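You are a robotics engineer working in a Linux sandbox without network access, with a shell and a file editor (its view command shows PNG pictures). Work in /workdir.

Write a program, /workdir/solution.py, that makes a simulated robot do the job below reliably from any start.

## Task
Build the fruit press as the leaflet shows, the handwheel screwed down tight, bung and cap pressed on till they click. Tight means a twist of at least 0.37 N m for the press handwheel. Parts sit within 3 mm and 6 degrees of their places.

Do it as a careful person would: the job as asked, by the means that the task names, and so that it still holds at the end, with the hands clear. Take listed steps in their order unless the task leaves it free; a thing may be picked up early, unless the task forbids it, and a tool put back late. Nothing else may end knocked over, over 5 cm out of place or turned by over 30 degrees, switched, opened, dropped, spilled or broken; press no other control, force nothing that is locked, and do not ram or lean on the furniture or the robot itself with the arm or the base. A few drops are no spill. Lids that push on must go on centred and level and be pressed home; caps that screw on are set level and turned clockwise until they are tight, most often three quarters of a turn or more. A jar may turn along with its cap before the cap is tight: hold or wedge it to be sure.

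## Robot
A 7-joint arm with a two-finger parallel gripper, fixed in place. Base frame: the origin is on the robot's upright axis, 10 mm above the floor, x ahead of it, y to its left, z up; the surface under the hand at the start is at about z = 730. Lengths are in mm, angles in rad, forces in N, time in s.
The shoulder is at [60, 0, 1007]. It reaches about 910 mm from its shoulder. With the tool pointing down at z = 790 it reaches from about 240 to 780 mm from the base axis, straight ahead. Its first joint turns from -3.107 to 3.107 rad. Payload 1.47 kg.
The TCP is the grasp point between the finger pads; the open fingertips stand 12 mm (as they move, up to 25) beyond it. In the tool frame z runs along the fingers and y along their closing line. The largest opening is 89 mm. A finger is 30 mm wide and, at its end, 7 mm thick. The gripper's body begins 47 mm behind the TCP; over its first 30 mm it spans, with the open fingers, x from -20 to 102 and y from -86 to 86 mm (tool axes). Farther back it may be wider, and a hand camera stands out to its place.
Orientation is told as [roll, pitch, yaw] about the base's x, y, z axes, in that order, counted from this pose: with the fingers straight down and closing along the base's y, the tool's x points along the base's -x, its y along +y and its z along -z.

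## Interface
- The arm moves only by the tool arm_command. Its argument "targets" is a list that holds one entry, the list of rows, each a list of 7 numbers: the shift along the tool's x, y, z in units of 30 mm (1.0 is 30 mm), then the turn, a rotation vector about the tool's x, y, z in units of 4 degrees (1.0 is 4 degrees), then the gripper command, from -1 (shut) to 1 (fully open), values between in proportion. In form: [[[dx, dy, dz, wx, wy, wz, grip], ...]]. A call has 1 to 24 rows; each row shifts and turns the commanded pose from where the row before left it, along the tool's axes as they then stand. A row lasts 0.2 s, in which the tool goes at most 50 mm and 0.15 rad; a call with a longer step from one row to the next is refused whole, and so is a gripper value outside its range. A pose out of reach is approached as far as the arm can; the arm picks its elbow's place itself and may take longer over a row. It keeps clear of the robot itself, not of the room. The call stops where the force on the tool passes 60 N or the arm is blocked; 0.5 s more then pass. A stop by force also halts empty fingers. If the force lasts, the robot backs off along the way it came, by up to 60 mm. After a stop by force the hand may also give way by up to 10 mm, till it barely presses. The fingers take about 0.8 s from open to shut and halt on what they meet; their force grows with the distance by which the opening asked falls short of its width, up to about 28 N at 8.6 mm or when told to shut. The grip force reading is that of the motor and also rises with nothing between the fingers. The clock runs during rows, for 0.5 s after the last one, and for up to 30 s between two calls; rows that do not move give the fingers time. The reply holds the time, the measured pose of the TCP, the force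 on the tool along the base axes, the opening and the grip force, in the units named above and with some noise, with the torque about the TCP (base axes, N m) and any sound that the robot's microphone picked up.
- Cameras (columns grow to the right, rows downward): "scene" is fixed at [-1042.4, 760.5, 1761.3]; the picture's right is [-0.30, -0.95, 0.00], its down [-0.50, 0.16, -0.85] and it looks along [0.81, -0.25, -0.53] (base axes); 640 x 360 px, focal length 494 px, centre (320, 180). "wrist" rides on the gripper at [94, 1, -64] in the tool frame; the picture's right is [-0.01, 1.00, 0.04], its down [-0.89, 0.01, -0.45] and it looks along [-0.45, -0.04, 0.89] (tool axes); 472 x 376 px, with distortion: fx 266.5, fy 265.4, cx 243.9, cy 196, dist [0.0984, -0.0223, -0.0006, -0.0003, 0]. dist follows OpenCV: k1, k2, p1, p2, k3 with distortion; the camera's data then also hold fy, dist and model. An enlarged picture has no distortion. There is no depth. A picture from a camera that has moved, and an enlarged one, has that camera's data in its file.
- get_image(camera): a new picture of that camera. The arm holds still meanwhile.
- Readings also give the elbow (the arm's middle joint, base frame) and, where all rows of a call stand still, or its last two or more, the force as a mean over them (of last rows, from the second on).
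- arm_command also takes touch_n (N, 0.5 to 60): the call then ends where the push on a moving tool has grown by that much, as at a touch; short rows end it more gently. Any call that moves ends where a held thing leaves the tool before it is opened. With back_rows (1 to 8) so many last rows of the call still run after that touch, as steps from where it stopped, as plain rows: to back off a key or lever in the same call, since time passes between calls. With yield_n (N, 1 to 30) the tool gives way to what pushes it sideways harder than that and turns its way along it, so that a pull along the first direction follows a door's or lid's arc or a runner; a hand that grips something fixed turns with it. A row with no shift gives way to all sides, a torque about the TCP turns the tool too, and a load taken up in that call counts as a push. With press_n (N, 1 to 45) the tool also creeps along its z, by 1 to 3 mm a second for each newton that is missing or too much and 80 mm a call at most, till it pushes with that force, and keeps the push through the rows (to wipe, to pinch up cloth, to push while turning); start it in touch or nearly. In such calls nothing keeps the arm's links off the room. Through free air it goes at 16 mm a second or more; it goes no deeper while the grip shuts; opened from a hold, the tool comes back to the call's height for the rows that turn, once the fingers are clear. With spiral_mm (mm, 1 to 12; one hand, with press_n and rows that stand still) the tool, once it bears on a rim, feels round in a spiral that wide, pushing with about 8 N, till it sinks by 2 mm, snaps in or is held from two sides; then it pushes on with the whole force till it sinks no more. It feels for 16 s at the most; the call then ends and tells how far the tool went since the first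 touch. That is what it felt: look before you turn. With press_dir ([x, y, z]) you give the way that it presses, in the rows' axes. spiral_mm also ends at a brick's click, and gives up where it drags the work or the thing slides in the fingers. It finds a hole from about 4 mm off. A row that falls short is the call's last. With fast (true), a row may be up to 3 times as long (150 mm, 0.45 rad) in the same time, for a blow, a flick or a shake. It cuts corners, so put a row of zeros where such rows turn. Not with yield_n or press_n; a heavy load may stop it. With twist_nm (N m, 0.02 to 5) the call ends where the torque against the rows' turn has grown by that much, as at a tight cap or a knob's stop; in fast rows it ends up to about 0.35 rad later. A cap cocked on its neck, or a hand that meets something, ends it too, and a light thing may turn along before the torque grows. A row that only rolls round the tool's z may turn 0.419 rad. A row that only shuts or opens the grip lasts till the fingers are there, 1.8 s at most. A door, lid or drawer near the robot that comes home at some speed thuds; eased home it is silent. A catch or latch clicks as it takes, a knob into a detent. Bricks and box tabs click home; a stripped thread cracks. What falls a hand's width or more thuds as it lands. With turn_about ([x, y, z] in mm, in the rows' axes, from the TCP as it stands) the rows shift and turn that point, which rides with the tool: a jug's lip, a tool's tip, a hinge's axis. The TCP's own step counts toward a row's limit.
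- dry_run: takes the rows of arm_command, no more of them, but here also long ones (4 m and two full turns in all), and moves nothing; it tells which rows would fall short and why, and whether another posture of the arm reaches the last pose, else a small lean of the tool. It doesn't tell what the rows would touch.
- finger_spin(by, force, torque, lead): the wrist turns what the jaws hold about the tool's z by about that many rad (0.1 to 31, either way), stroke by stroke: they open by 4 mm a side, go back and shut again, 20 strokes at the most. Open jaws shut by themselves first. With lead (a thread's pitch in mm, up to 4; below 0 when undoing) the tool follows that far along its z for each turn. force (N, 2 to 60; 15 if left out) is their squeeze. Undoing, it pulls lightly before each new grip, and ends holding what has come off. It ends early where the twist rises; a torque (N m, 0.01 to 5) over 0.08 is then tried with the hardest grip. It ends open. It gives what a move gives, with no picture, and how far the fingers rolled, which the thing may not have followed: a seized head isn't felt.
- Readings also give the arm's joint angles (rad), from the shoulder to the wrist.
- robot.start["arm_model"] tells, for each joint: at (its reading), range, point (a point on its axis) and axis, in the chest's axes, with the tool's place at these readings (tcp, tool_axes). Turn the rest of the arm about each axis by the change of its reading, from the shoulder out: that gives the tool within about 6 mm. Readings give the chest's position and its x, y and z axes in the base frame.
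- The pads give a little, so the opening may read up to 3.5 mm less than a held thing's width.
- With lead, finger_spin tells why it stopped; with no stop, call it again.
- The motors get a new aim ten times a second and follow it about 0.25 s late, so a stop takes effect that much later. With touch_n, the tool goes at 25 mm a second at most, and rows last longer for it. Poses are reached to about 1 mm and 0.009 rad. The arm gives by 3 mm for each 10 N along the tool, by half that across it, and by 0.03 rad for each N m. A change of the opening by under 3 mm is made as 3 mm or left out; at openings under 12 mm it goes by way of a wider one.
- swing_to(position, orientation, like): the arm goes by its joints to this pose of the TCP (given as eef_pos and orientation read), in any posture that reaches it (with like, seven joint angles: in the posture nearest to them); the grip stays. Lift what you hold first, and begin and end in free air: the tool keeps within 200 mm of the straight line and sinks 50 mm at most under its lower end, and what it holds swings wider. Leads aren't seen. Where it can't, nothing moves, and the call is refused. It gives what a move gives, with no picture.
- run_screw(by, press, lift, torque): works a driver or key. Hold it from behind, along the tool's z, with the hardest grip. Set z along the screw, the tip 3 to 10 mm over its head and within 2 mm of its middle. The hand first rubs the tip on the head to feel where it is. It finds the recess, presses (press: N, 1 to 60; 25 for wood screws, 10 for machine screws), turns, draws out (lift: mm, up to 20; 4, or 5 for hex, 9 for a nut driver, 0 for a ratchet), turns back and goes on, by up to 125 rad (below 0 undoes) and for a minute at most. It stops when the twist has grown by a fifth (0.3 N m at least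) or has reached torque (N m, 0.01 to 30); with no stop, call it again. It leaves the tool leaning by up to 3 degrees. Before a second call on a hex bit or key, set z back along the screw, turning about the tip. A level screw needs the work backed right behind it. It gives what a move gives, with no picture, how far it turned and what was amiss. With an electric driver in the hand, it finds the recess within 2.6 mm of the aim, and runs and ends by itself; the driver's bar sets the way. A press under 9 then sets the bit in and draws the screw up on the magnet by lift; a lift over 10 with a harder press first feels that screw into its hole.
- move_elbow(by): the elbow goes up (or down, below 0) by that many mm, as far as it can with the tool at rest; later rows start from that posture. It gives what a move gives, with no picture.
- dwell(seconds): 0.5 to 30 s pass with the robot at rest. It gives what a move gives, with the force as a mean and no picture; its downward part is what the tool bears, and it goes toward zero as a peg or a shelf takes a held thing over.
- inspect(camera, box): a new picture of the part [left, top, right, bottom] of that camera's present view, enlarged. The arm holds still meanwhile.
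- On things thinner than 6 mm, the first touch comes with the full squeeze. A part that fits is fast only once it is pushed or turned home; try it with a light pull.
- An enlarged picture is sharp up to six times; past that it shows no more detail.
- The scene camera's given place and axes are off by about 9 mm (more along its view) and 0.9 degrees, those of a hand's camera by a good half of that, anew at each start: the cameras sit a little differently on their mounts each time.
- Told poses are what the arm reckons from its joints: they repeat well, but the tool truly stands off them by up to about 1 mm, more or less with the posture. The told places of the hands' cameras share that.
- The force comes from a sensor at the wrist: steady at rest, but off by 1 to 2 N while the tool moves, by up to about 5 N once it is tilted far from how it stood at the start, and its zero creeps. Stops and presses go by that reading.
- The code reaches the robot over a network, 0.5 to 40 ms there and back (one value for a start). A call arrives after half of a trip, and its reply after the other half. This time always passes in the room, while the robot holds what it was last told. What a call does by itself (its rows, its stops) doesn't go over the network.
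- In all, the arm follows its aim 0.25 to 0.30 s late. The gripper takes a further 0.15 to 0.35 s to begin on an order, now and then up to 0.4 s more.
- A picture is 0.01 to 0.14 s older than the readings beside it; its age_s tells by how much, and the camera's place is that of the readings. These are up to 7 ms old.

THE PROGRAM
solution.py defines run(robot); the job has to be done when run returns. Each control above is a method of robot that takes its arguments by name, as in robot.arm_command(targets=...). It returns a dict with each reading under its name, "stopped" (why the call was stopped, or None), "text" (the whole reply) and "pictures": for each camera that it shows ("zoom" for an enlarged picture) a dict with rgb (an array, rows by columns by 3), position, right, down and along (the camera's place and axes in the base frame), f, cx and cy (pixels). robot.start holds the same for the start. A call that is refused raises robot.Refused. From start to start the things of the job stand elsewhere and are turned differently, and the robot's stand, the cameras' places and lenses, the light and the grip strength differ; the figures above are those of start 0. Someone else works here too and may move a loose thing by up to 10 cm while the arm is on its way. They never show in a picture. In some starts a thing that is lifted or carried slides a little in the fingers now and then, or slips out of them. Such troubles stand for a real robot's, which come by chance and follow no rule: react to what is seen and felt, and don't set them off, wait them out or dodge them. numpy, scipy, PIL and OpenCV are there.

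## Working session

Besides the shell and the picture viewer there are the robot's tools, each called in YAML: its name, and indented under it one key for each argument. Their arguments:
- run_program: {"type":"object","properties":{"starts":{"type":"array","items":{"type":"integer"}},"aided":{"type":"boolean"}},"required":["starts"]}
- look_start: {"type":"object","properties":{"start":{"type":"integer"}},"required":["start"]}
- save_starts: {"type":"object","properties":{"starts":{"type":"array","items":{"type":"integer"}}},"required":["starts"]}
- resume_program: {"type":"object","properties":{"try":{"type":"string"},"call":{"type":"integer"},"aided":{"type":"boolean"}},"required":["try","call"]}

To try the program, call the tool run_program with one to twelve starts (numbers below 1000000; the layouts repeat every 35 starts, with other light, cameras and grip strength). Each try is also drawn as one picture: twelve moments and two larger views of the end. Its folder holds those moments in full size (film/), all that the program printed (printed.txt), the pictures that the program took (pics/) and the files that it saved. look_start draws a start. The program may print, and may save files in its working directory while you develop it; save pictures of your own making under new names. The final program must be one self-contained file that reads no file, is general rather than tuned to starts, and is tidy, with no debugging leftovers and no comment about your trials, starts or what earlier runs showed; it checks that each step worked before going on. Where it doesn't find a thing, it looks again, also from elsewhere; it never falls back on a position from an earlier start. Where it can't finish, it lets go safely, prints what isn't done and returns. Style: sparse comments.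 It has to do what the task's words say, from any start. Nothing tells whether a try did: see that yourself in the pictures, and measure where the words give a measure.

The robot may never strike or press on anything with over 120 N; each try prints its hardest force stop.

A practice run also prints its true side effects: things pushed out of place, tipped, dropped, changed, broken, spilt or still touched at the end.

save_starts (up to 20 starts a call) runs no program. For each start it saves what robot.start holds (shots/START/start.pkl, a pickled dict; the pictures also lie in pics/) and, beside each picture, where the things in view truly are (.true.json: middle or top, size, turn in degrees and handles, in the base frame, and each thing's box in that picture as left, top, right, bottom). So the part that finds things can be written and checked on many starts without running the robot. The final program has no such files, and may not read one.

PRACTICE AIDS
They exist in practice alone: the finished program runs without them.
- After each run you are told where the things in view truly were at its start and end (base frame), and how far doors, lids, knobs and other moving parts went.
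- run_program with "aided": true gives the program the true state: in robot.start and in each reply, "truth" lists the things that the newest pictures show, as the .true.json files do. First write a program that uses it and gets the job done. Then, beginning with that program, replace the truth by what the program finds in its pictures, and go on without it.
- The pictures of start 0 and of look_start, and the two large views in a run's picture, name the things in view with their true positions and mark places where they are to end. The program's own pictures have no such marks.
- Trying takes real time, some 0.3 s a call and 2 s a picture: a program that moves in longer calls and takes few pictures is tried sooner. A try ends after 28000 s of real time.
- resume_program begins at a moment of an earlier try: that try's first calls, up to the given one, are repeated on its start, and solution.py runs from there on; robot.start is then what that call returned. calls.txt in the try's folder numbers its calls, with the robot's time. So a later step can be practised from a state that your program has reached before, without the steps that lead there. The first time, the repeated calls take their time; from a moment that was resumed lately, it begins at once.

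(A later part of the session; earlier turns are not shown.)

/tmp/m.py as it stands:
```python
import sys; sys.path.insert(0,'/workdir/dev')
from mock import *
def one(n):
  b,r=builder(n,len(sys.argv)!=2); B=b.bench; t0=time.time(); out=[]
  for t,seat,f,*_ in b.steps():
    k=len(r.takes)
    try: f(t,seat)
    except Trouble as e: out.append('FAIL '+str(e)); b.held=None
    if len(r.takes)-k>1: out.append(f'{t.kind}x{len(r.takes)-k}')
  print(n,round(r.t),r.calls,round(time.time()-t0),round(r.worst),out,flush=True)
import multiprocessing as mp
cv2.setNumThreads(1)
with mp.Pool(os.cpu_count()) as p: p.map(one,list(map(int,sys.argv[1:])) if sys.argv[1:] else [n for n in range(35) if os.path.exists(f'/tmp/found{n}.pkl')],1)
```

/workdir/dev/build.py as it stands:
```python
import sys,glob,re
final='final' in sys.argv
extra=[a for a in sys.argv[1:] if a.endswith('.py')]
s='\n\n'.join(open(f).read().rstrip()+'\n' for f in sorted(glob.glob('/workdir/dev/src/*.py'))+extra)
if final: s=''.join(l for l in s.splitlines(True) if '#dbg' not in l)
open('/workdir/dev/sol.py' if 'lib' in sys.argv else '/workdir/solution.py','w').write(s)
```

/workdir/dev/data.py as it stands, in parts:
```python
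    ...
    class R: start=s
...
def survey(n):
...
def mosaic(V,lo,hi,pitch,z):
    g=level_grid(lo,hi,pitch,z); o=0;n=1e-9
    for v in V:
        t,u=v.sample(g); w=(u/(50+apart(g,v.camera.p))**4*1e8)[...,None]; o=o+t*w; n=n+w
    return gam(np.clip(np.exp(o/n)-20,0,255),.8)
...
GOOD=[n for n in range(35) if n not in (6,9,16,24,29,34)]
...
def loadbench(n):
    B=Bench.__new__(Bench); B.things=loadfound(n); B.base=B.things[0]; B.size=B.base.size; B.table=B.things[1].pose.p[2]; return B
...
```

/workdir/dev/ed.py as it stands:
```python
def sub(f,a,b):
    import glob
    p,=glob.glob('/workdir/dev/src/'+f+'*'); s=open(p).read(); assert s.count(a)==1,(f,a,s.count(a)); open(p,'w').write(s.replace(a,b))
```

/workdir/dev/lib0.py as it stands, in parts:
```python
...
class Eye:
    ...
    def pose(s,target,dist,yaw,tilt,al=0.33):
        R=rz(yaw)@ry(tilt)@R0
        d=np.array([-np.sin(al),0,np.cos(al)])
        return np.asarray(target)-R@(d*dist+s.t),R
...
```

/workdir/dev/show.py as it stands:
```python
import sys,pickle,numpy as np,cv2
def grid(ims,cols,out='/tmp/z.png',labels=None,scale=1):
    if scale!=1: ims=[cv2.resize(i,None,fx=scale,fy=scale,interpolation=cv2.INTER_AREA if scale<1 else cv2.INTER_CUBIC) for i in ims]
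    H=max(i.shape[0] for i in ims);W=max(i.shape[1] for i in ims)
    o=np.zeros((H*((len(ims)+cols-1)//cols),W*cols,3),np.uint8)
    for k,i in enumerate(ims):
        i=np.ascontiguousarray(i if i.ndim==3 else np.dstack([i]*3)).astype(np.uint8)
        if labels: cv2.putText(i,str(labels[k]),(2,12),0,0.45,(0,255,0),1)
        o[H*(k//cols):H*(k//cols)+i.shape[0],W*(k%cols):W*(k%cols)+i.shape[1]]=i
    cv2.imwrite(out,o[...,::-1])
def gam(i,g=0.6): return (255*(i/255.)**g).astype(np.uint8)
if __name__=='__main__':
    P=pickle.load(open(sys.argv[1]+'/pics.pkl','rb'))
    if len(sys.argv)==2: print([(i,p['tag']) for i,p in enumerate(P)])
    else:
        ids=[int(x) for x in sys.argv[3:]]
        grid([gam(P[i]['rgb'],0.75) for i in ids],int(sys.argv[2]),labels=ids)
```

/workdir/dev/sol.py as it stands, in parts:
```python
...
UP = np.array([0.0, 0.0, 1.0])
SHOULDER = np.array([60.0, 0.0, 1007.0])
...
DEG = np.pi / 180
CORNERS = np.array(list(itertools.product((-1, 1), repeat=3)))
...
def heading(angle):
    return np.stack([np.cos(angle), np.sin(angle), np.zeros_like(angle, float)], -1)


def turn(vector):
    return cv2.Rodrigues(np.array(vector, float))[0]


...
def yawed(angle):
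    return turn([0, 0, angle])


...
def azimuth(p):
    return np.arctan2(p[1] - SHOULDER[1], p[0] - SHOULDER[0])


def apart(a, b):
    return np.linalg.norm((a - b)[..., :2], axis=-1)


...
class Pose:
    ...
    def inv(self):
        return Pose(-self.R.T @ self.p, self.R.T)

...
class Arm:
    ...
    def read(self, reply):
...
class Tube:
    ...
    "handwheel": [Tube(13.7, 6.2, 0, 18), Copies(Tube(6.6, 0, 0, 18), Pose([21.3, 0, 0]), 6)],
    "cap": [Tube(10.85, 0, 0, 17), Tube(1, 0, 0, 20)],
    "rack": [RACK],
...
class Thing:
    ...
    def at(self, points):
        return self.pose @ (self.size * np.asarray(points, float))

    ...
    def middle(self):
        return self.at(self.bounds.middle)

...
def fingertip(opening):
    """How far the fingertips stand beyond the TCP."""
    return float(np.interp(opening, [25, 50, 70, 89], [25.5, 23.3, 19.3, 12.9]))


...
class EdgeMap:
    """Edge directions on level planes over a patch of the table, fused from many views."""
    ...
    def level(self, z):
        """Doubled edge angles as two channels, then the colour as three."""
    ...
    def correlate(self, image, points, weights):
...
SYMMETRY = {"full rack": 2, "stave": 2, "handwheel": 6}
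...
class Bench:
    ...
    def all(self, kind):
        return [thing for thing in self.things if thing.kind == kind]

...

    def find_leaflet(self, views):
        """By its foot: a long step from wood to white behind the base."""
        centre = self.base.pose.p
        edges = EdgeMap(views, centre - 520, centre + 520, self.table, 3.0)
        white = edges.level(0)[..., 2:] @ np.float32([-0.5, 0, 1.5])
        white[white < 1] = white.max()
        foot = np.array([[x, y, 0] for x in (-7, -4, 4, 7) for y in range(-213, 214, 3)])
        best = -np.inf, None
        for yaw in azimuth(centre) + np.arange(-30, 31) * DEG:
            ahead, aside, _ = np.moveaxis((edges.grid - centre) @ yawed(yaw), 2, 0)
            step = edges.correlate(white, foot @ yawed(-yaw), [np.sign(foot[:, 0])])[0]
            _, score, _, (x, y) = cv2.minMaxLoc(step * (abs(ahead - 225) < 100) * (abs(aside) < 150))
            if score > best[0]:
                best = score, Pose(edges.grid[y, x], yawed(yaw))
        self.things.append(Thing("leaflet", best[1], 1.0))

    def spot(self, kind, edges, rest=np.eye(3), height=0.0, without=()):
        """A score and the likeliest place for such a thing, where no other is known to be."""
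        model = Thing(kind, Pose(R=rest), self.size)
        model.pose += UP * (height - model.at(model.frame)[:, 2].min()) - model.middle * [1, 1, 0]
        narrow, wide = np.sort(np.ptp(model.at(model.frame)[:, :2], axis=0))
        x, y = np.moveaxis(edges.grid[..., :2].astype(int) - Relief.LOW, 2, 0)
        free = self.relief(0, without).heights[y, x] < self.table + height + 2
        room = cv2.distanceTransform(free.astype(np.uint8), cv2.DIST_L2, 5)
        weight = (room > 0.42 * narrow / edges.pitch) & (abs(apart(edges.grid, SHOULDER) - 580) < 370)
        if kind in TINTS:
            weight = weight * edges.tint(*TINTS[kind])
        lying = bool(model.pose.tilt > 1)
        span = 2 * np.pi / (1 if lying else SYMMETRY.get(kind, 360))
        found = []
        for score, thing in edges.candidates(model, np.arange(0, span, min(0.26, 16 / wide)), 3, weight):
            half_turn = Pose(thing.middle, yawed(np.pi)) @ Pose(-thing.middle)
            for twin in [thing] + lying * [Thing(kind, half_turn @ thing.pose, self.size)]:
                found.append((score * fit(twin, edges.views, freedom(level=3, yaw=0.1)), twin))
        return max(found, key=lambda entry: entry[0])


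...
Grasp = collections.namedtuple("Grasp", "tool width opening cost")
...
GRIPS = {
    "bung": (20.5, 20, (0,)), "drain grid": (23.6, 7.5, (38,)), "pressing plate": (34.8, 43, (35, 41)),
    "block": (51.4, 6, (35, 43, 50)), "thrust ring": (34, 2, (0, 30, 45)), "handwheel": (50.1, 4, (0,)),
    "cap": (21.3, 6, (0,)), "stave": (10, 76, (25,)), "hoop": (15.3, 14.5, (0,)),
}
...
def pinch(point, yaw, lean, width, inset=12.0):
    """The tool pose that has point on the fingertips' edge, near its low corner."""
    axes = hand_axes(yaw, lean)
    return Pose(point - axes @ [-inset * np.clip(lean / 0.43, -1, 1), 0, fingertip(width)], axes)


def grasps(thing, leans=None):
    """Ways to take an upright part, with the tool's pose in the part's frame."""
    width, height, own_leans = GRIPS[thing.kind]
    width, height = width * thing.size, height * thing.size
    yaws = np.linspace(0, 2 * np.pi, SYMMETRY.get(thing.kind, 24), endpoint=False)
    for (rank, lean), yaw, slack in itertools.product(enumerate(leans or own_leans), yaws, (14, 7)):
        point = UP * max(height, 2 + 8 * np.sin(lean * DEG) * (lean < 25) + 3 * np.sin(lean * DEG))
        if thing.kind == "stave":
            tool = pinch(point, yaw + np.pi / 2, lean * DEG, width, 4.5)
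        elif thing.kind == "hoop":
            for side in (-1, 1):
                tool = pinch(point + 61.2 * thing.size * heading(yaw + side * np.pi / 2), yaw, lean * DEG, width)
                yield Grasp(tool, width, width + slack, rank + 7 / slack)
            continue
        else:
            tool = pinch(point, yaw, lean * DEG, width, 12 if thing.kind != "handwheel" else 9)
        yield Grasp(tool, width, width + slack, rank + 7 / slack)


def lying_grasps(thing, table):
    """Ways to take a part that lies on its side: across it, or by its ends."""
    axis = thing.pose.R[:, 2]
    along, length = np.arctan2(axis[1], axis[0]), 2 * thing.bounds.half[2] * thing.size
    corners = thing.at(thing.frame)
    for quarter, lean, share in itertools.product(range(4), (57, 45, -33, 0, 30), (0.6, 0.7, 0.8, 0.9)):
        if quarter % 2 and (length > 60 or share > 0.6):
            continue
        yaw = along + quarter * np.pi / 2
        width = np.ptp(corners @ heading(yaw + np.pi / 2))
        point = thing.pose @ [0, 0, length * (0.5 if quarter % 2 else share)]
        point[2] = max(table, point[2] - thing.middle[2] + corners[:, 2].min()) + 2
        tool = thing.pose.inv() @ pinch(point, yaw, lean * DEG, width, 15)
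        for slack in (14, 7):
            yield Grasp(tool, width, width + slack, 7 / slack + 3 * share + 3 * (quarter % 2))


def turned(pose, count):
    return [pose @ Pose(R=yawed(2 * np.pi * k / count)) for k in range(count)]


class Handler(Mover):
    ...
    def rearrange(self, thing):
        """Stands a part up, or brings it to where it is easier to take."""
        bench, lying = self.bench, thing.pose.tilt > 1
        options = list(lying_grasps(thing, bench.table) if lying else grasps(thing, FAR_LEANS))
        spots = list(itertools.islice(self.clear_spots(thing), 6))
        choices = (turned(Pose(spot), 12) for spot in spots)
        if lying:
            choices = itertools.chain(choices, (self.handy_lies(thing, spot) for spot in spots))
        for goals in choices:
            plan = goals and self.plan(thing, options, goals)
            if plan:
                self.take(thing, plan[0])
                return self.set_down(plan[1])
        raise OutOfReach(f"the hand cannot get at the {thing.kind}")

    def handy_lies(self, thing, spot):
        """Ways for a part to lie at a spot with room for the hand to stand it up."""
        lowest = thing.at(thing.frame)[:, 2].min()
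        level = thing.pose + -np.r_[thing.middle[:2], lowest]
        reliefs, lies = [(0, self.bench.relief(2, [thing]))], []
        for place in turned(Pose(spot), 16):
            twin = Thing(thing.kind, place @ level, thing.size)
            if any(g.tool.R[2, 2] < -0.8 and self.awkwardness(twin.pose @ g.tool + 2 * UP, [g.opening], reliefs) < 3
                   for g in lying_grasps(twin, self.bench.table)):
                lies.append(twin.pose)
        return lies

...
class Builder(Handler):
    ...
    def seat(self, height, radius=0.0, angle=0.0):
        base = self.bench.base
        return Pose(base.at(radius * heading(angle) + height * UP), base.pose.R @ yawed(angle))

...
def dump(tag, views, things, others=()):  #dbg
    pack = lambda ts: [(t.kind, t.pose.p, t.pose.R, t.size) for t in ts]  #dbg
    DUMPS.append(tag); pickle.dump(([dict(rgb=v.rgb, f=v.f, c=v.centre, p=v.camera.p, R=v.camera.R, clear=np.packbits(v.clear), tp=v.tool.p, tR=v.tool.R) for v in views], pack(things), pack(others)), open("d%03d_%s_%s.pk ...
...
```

```bash
cd /workdir && python3 - <<'E'
import sys; sys.path.insert(0,'/workdir/dev')
from ed import sub
sub('d_','[Tube(10.85, 0, 0, 17), Tube(1, 0, 0, 20)]','[Tube(10.8, 0, 0, 16.5), Tube(9.5, 0, 0, 18.8), Tube(1, 0, 0, 20)]')
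s=open('/tmp/m.py').read().replace("    if len(r.takes)","    if t.kind=='handwheel': t.pose=b.seat(157.5)\n    if len(r.takes)"); open('/tmp/m.py','w').write(s)
E
cp /tmp/m.py dev/m.py; cp /tmp/found*.pkl dev/ 2>/dev/null; mkdir -p dev/found; mv dev/found*.pkl dev/found/
cat > /tmp/c.py <<'E'
import sys; sys.path.insert(0,'/workdir/dev')
from data import *
ims=[]
for n,k in ((15,'bung'),(27,'bung'),(3,'handwheel'),(12,'handwheel'),(14,'handwheel'),(33,'bung')):
    B=loadbench(n); t=B.all(k)[0]; wide,zoom,tiles,_,z=survey(n)
    lo=np.array([100,-650]);hi=np.array([1000,750]); P=2.2
    im=np.ascontiguousarray(mosaic(wide+tiles,lo,hi,P,z))
    for o in B.things:
        for u in ((o.at(o.frame)[:,:2]-lo)/P).astype(int):
            if 0<=u[0]<im.shape[1] and 0<=u[1]<im.shape[0] and (o is t or o.kind=='leaflet'): im[u[1],u[0]]=(0,255,255)
    cv2.circle(im,tuple(((t.pose.p[:2]-lo)/P).astype(int).tolist()),3,(0,255,0),-1)
    ims.append(im[::-1]); print(n,t.middle,apart(t.middle,SHOULDER),B.all('leaflet')[0].pose.inv()@t.middle)
grid(ims,6)
E
python3 /tmp/c.py
```

```text
15 [812.3   1.9 752.8] 752.344195663311 [-189.5  158.5    9.6]
27 [587.7 489.7 745. ] 719.9191127183453 [-224.3  -31.3    9.6]
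3 [692.7 514.  740.3] 815.1664256285474 [ -48.7 -290.7    8.8]
12 [836.2 241.9 740.3] 813.048545476221 [-204.2 -444.6    8.6]
14 [652.5 326.  745.1] 676.2523416288026 [  15.5 -264.6    8.6]
33 [ 254.7 -764.1  755.2] 788.4839136278457 [ -57.8 -494.9    9.5]
```

View /tmp/z.png

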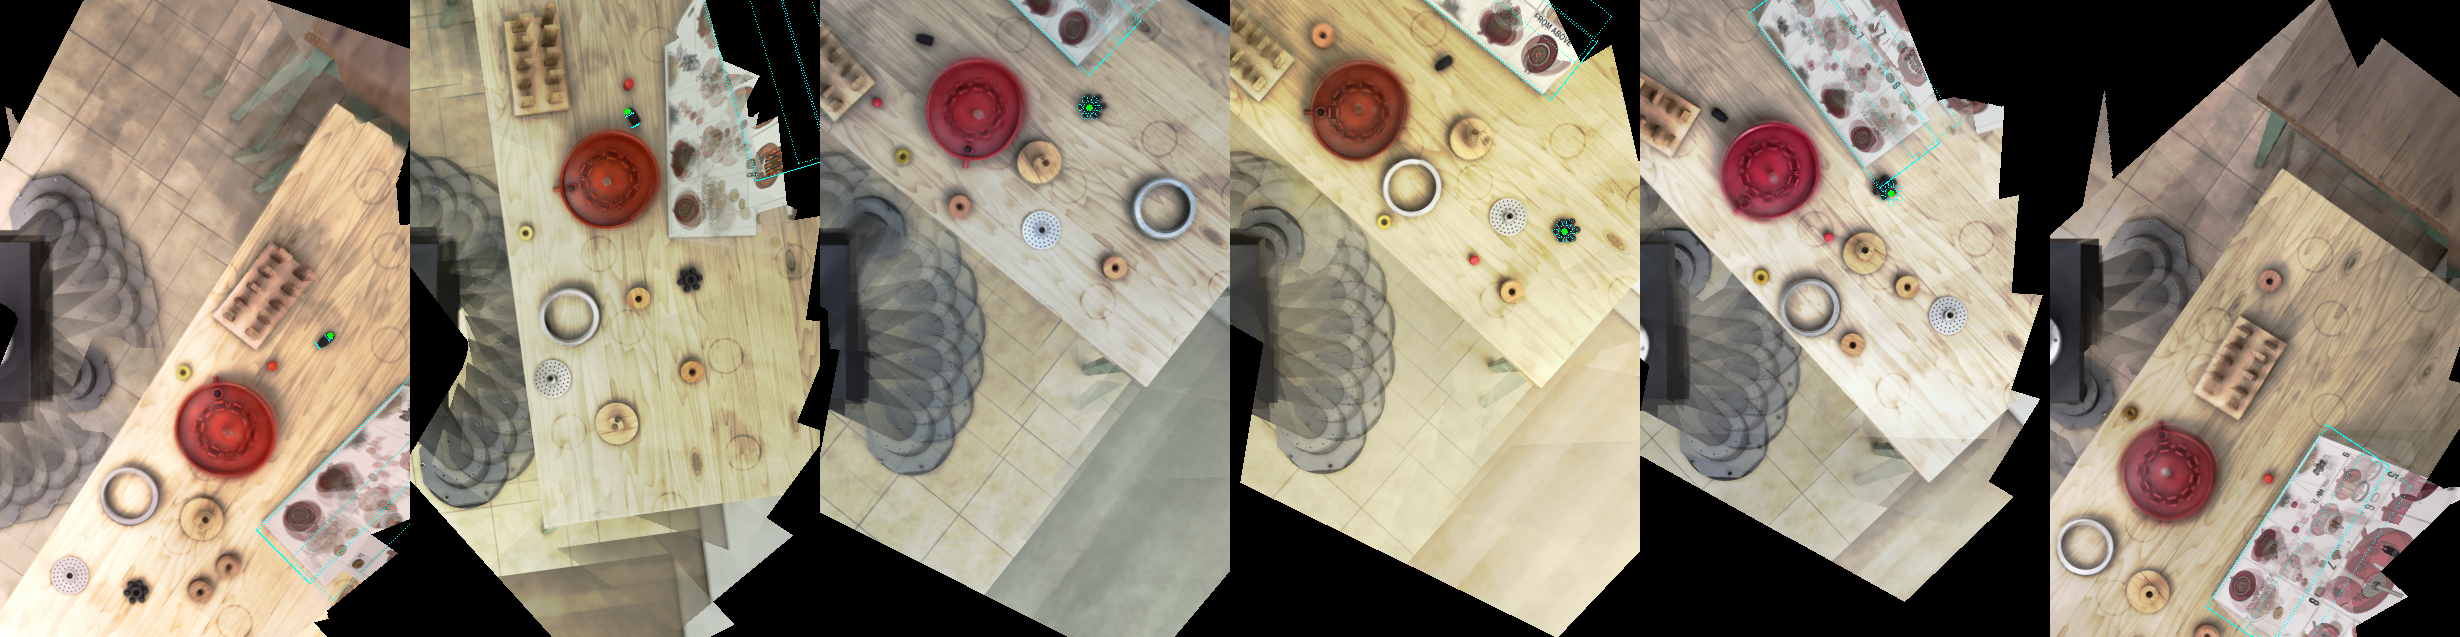

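```bash
cd /workdir && cat >> dev/ed.py <<'E'
def between(f,a,b):
    import glob
    s=open(glob.glob('/workdir/dev/src/'+f+'*')[0]).read(); return s[s.index(a):s.index(b) if b else None]
def replace(f,a,b,new): sub(f,between(f,a,b),new)
E
cat > /tmp/p.py <<'E'
import sys; sys.path.insert(0,'/workdir/dev')
from ed import *
replace('f_','    def find_leaflet','    def spot','''    def find_leaflet(self, views):
        """By its foot: a long step from wood to white behind the base."""
        centre = self.base.pose.p
        edges = EdgeMap(views, centre - 560, centre + 560, self.table, 3.0)
        white = edges.level(0)[..., 2:] @ np.float32([-0.5, 0, 1.5])
        seen = cv2.erode(np.float32(white > 1), np.ones((7, 7)))
        strip = np.array([[0, y, 0] for y in range(-189, 190, 3)])
        best = -np.inf, None, None
        for yaw in azimuth(centre) + np.arange(-55, 56) * DEG:
            ahead, aside, _ = np.moveaxis((edges.grid - centre) @ yawed(yaw), 2, 0)
            taps = np.array([-7, -4, 4, 7])
            step = edges.correlate(white, taps[:, None] * heading(yaw), [np.sign(taps)])[0].clip(-1, 1) * seen
            line = edges.correlate(step, strip @ yawed(-yaw), [1 / len(strip)])[0]
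            _, score, _, (x, y) = cv2.minMaxLoc(line * (abs(ahead - 215) < 110) * (abs(aside) < 200))
            if score > best[0]:
                best = score, Pose(edges.grid[y, x], yawed(yaw)), np.where(seen, step / score - 0.4, 0.01)
        _, pose, evidence = best
        along = np.arange(-300, 301, 3)
        x, y = ((pose @ (along[:, None] * [0, 1, 0]) - edges.grid[0, 0])[:, :2] / 3).round().astype(int).clip(0, len(seen) - 2).T
        total, widths = np.cumsum(evidence[y, x]), along[:, None] - along
        last, first = np.unravel_index(np.where(abs(widths - 420) < 45, total[:, None] - total, -np.inf).argmax(), widths.shape)
        self.things.append(Thing("leaflet", pose @ Pose([0, (along[first] + along[last]) / 2, 0]), (widths[last, first] + 16) / 480))

''')
replace('h_','def grasps(','def turned','''def grasps(thing, leans=None):
    """Ways to take an upright part, with the tool's pose in the part's frame."""
    width, height, own_leans = GRIPS[thing.kind]
    width, height = width * thing.size, height * thing.size
    yaws = np.linspace(0, 2 * np.pi, SYMMETRY.get(thing.kind, 24), endpoint=False)
    for (rank, lean), yaw in itertools.product(enumerate(leans or own_leans), yaws):
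        if thing.kind == "stave":
            tools = [pinch(height * UP, yaw + np.pi / 2, lean * DEG, width, 4.5)]
        elif thing.kind == "hoop":
            tools = [pinch(height * UP + side * thing.size * heading(yaw + np.pi / 2), yaw, lean * DEG, width) for side in (-61.2, 61.2)]
        else:
            tools = [pinch(height * UP, yaw, lean * DEG, width)]
        for tool, slack in itertools.product(tools, (14, 7)):
            yield Grasp(tool + UP * max(0, 2 - lowest_tip(tool, width)), width, width + slack, rank + 7 / slack)


def lying_grasps(thing):
    """Ways to take a part that lies on its side: across it, or by its ends."""
    axis = thing.pose.R[:, 2]
    along, length = np.arctan2(axis[1], axis[0]), 2 * thing.bounds.half[2] * thing.size
    corners = thing.at(thing.frame)
    leans = [(lean, 0) for lean in (57, 45, -33, 0, 30, 15)] + [(0, -10), (0, 10)] * (thing.kind != "stave")
    for quarter, (lean, bank), share, slack in itertools.product(range(4), leans, (0.6, 0.7, 0.8, 0.9), (14, 7)):
        if quarter % 2 and (length > 60 or share > 0.6 or bank):
            continue
        yaw = along + quarter * np.pi / 2
        width = np.ptp(corners @ heading(yaw + np.pi / 2))
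        point = thing.pose @ [0, 0, length * (0.5 if quarter % 2 else share)]
        drop = thing.middle[2] - corners[:, 2].min() - 2
        tool = Pose(point, turn(bank * DEG * heading(yaw))) @ pinch(-drop * UP, yaw, lean * DEG, width, 15)
        tool += tool.R[:, 2] * (lowest_tip(tool, width + slack) - point[2] + drop) * bool(bank)
        yield Grasp(thing.pose.inv() @ tool, width, width + slack, 7 / slack + 3 * share + 3 * (quarter % 2) + 2 * bool(bank))


def lowest_tip(tool, opening):
    return (tool @ (CORNERS * [15, opening / 2 + 7, 0] + fingertip(opening) * UP))[:, 2].min()


''')
sub('h_','lying_grasps(thing, bench.table)','lying_grasps(thing)')
sub('h_','lying_grasps(twin, self.bench.table)','lying_grasps(twin)')
E
python3 /tmp/p.py; cat > /tmp/c.py <<'E'
import sys; sys.path.insert(0,'/workdir/dev')
from data import *
ims=[];L=[]
for n in GOOD:
    B=loadbench(n); wide,zoom,tiles,_,z=survey(n); t0=time.time()
    B.find_leaflet(wide+tiles); o=B.things.pop(); B.things[1]=o
    pickle.dump([(t.kind,t.pose.p,t.pose.R,t.size) for t in B.things],open(f'/tmp/found{n}.pkl','wb'))
    lo=o.pose.p[:2]-300;hi=lo+600; P=3.
    im=np.ascontiguousarray(mosaic(wide+tiles,lo,hi,P,z))
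    for u in ((o.at([[0,y,0] for y in np.linspace(-240,240,13)])[:,:2]-lo)/P).astype(int): cv2.circle(im,tuple(u.tolist()),1,(0,0,255),-1)
    ims.append(im[::-1]); L.append('%d %d'%(n,o.size*480-16))
print(time.time()-t0); grid(ims,10,labels=L)
E
python3 /tmp/c.py
```

```text
0.9045464992523193
```

View /tmp/z.png

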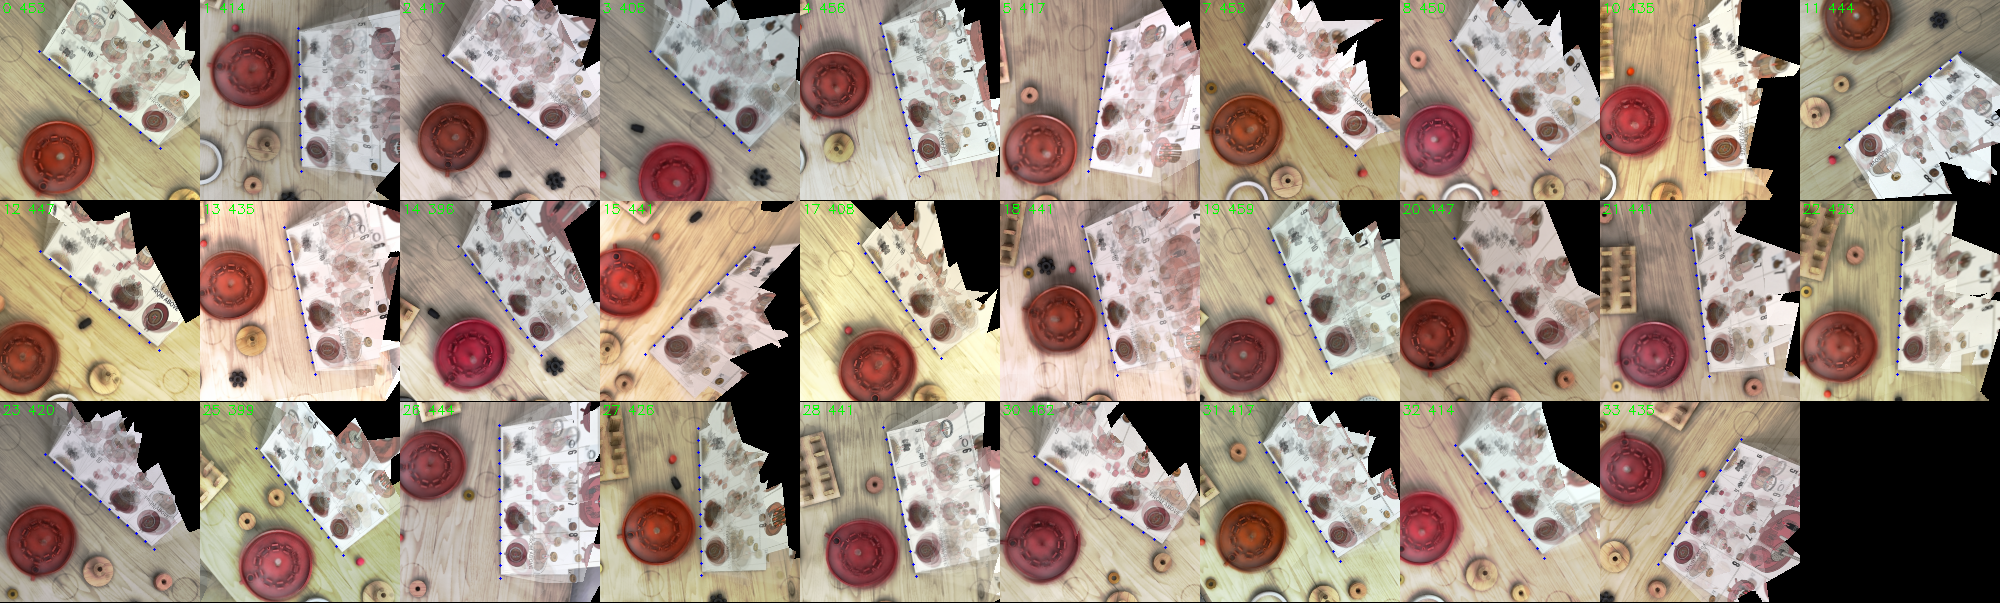

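```bash
cd /workdir && wc -l dev/src/*.py
```

```text
  157 dev/src/a_geom.py
  134 dev/src/b_arm.py
  160 dev/src/c_view.py
  184 dev/src/d_solids.py
  130 dev/src/e_find.py
   93 dev/src/f_bench.py
  135 dev/src/g_mover.py
  247 dev/src/h_handler.py
  349 dev/src/i_steps.py
   16 dev/src/z_dbg.py
 1605 total
```

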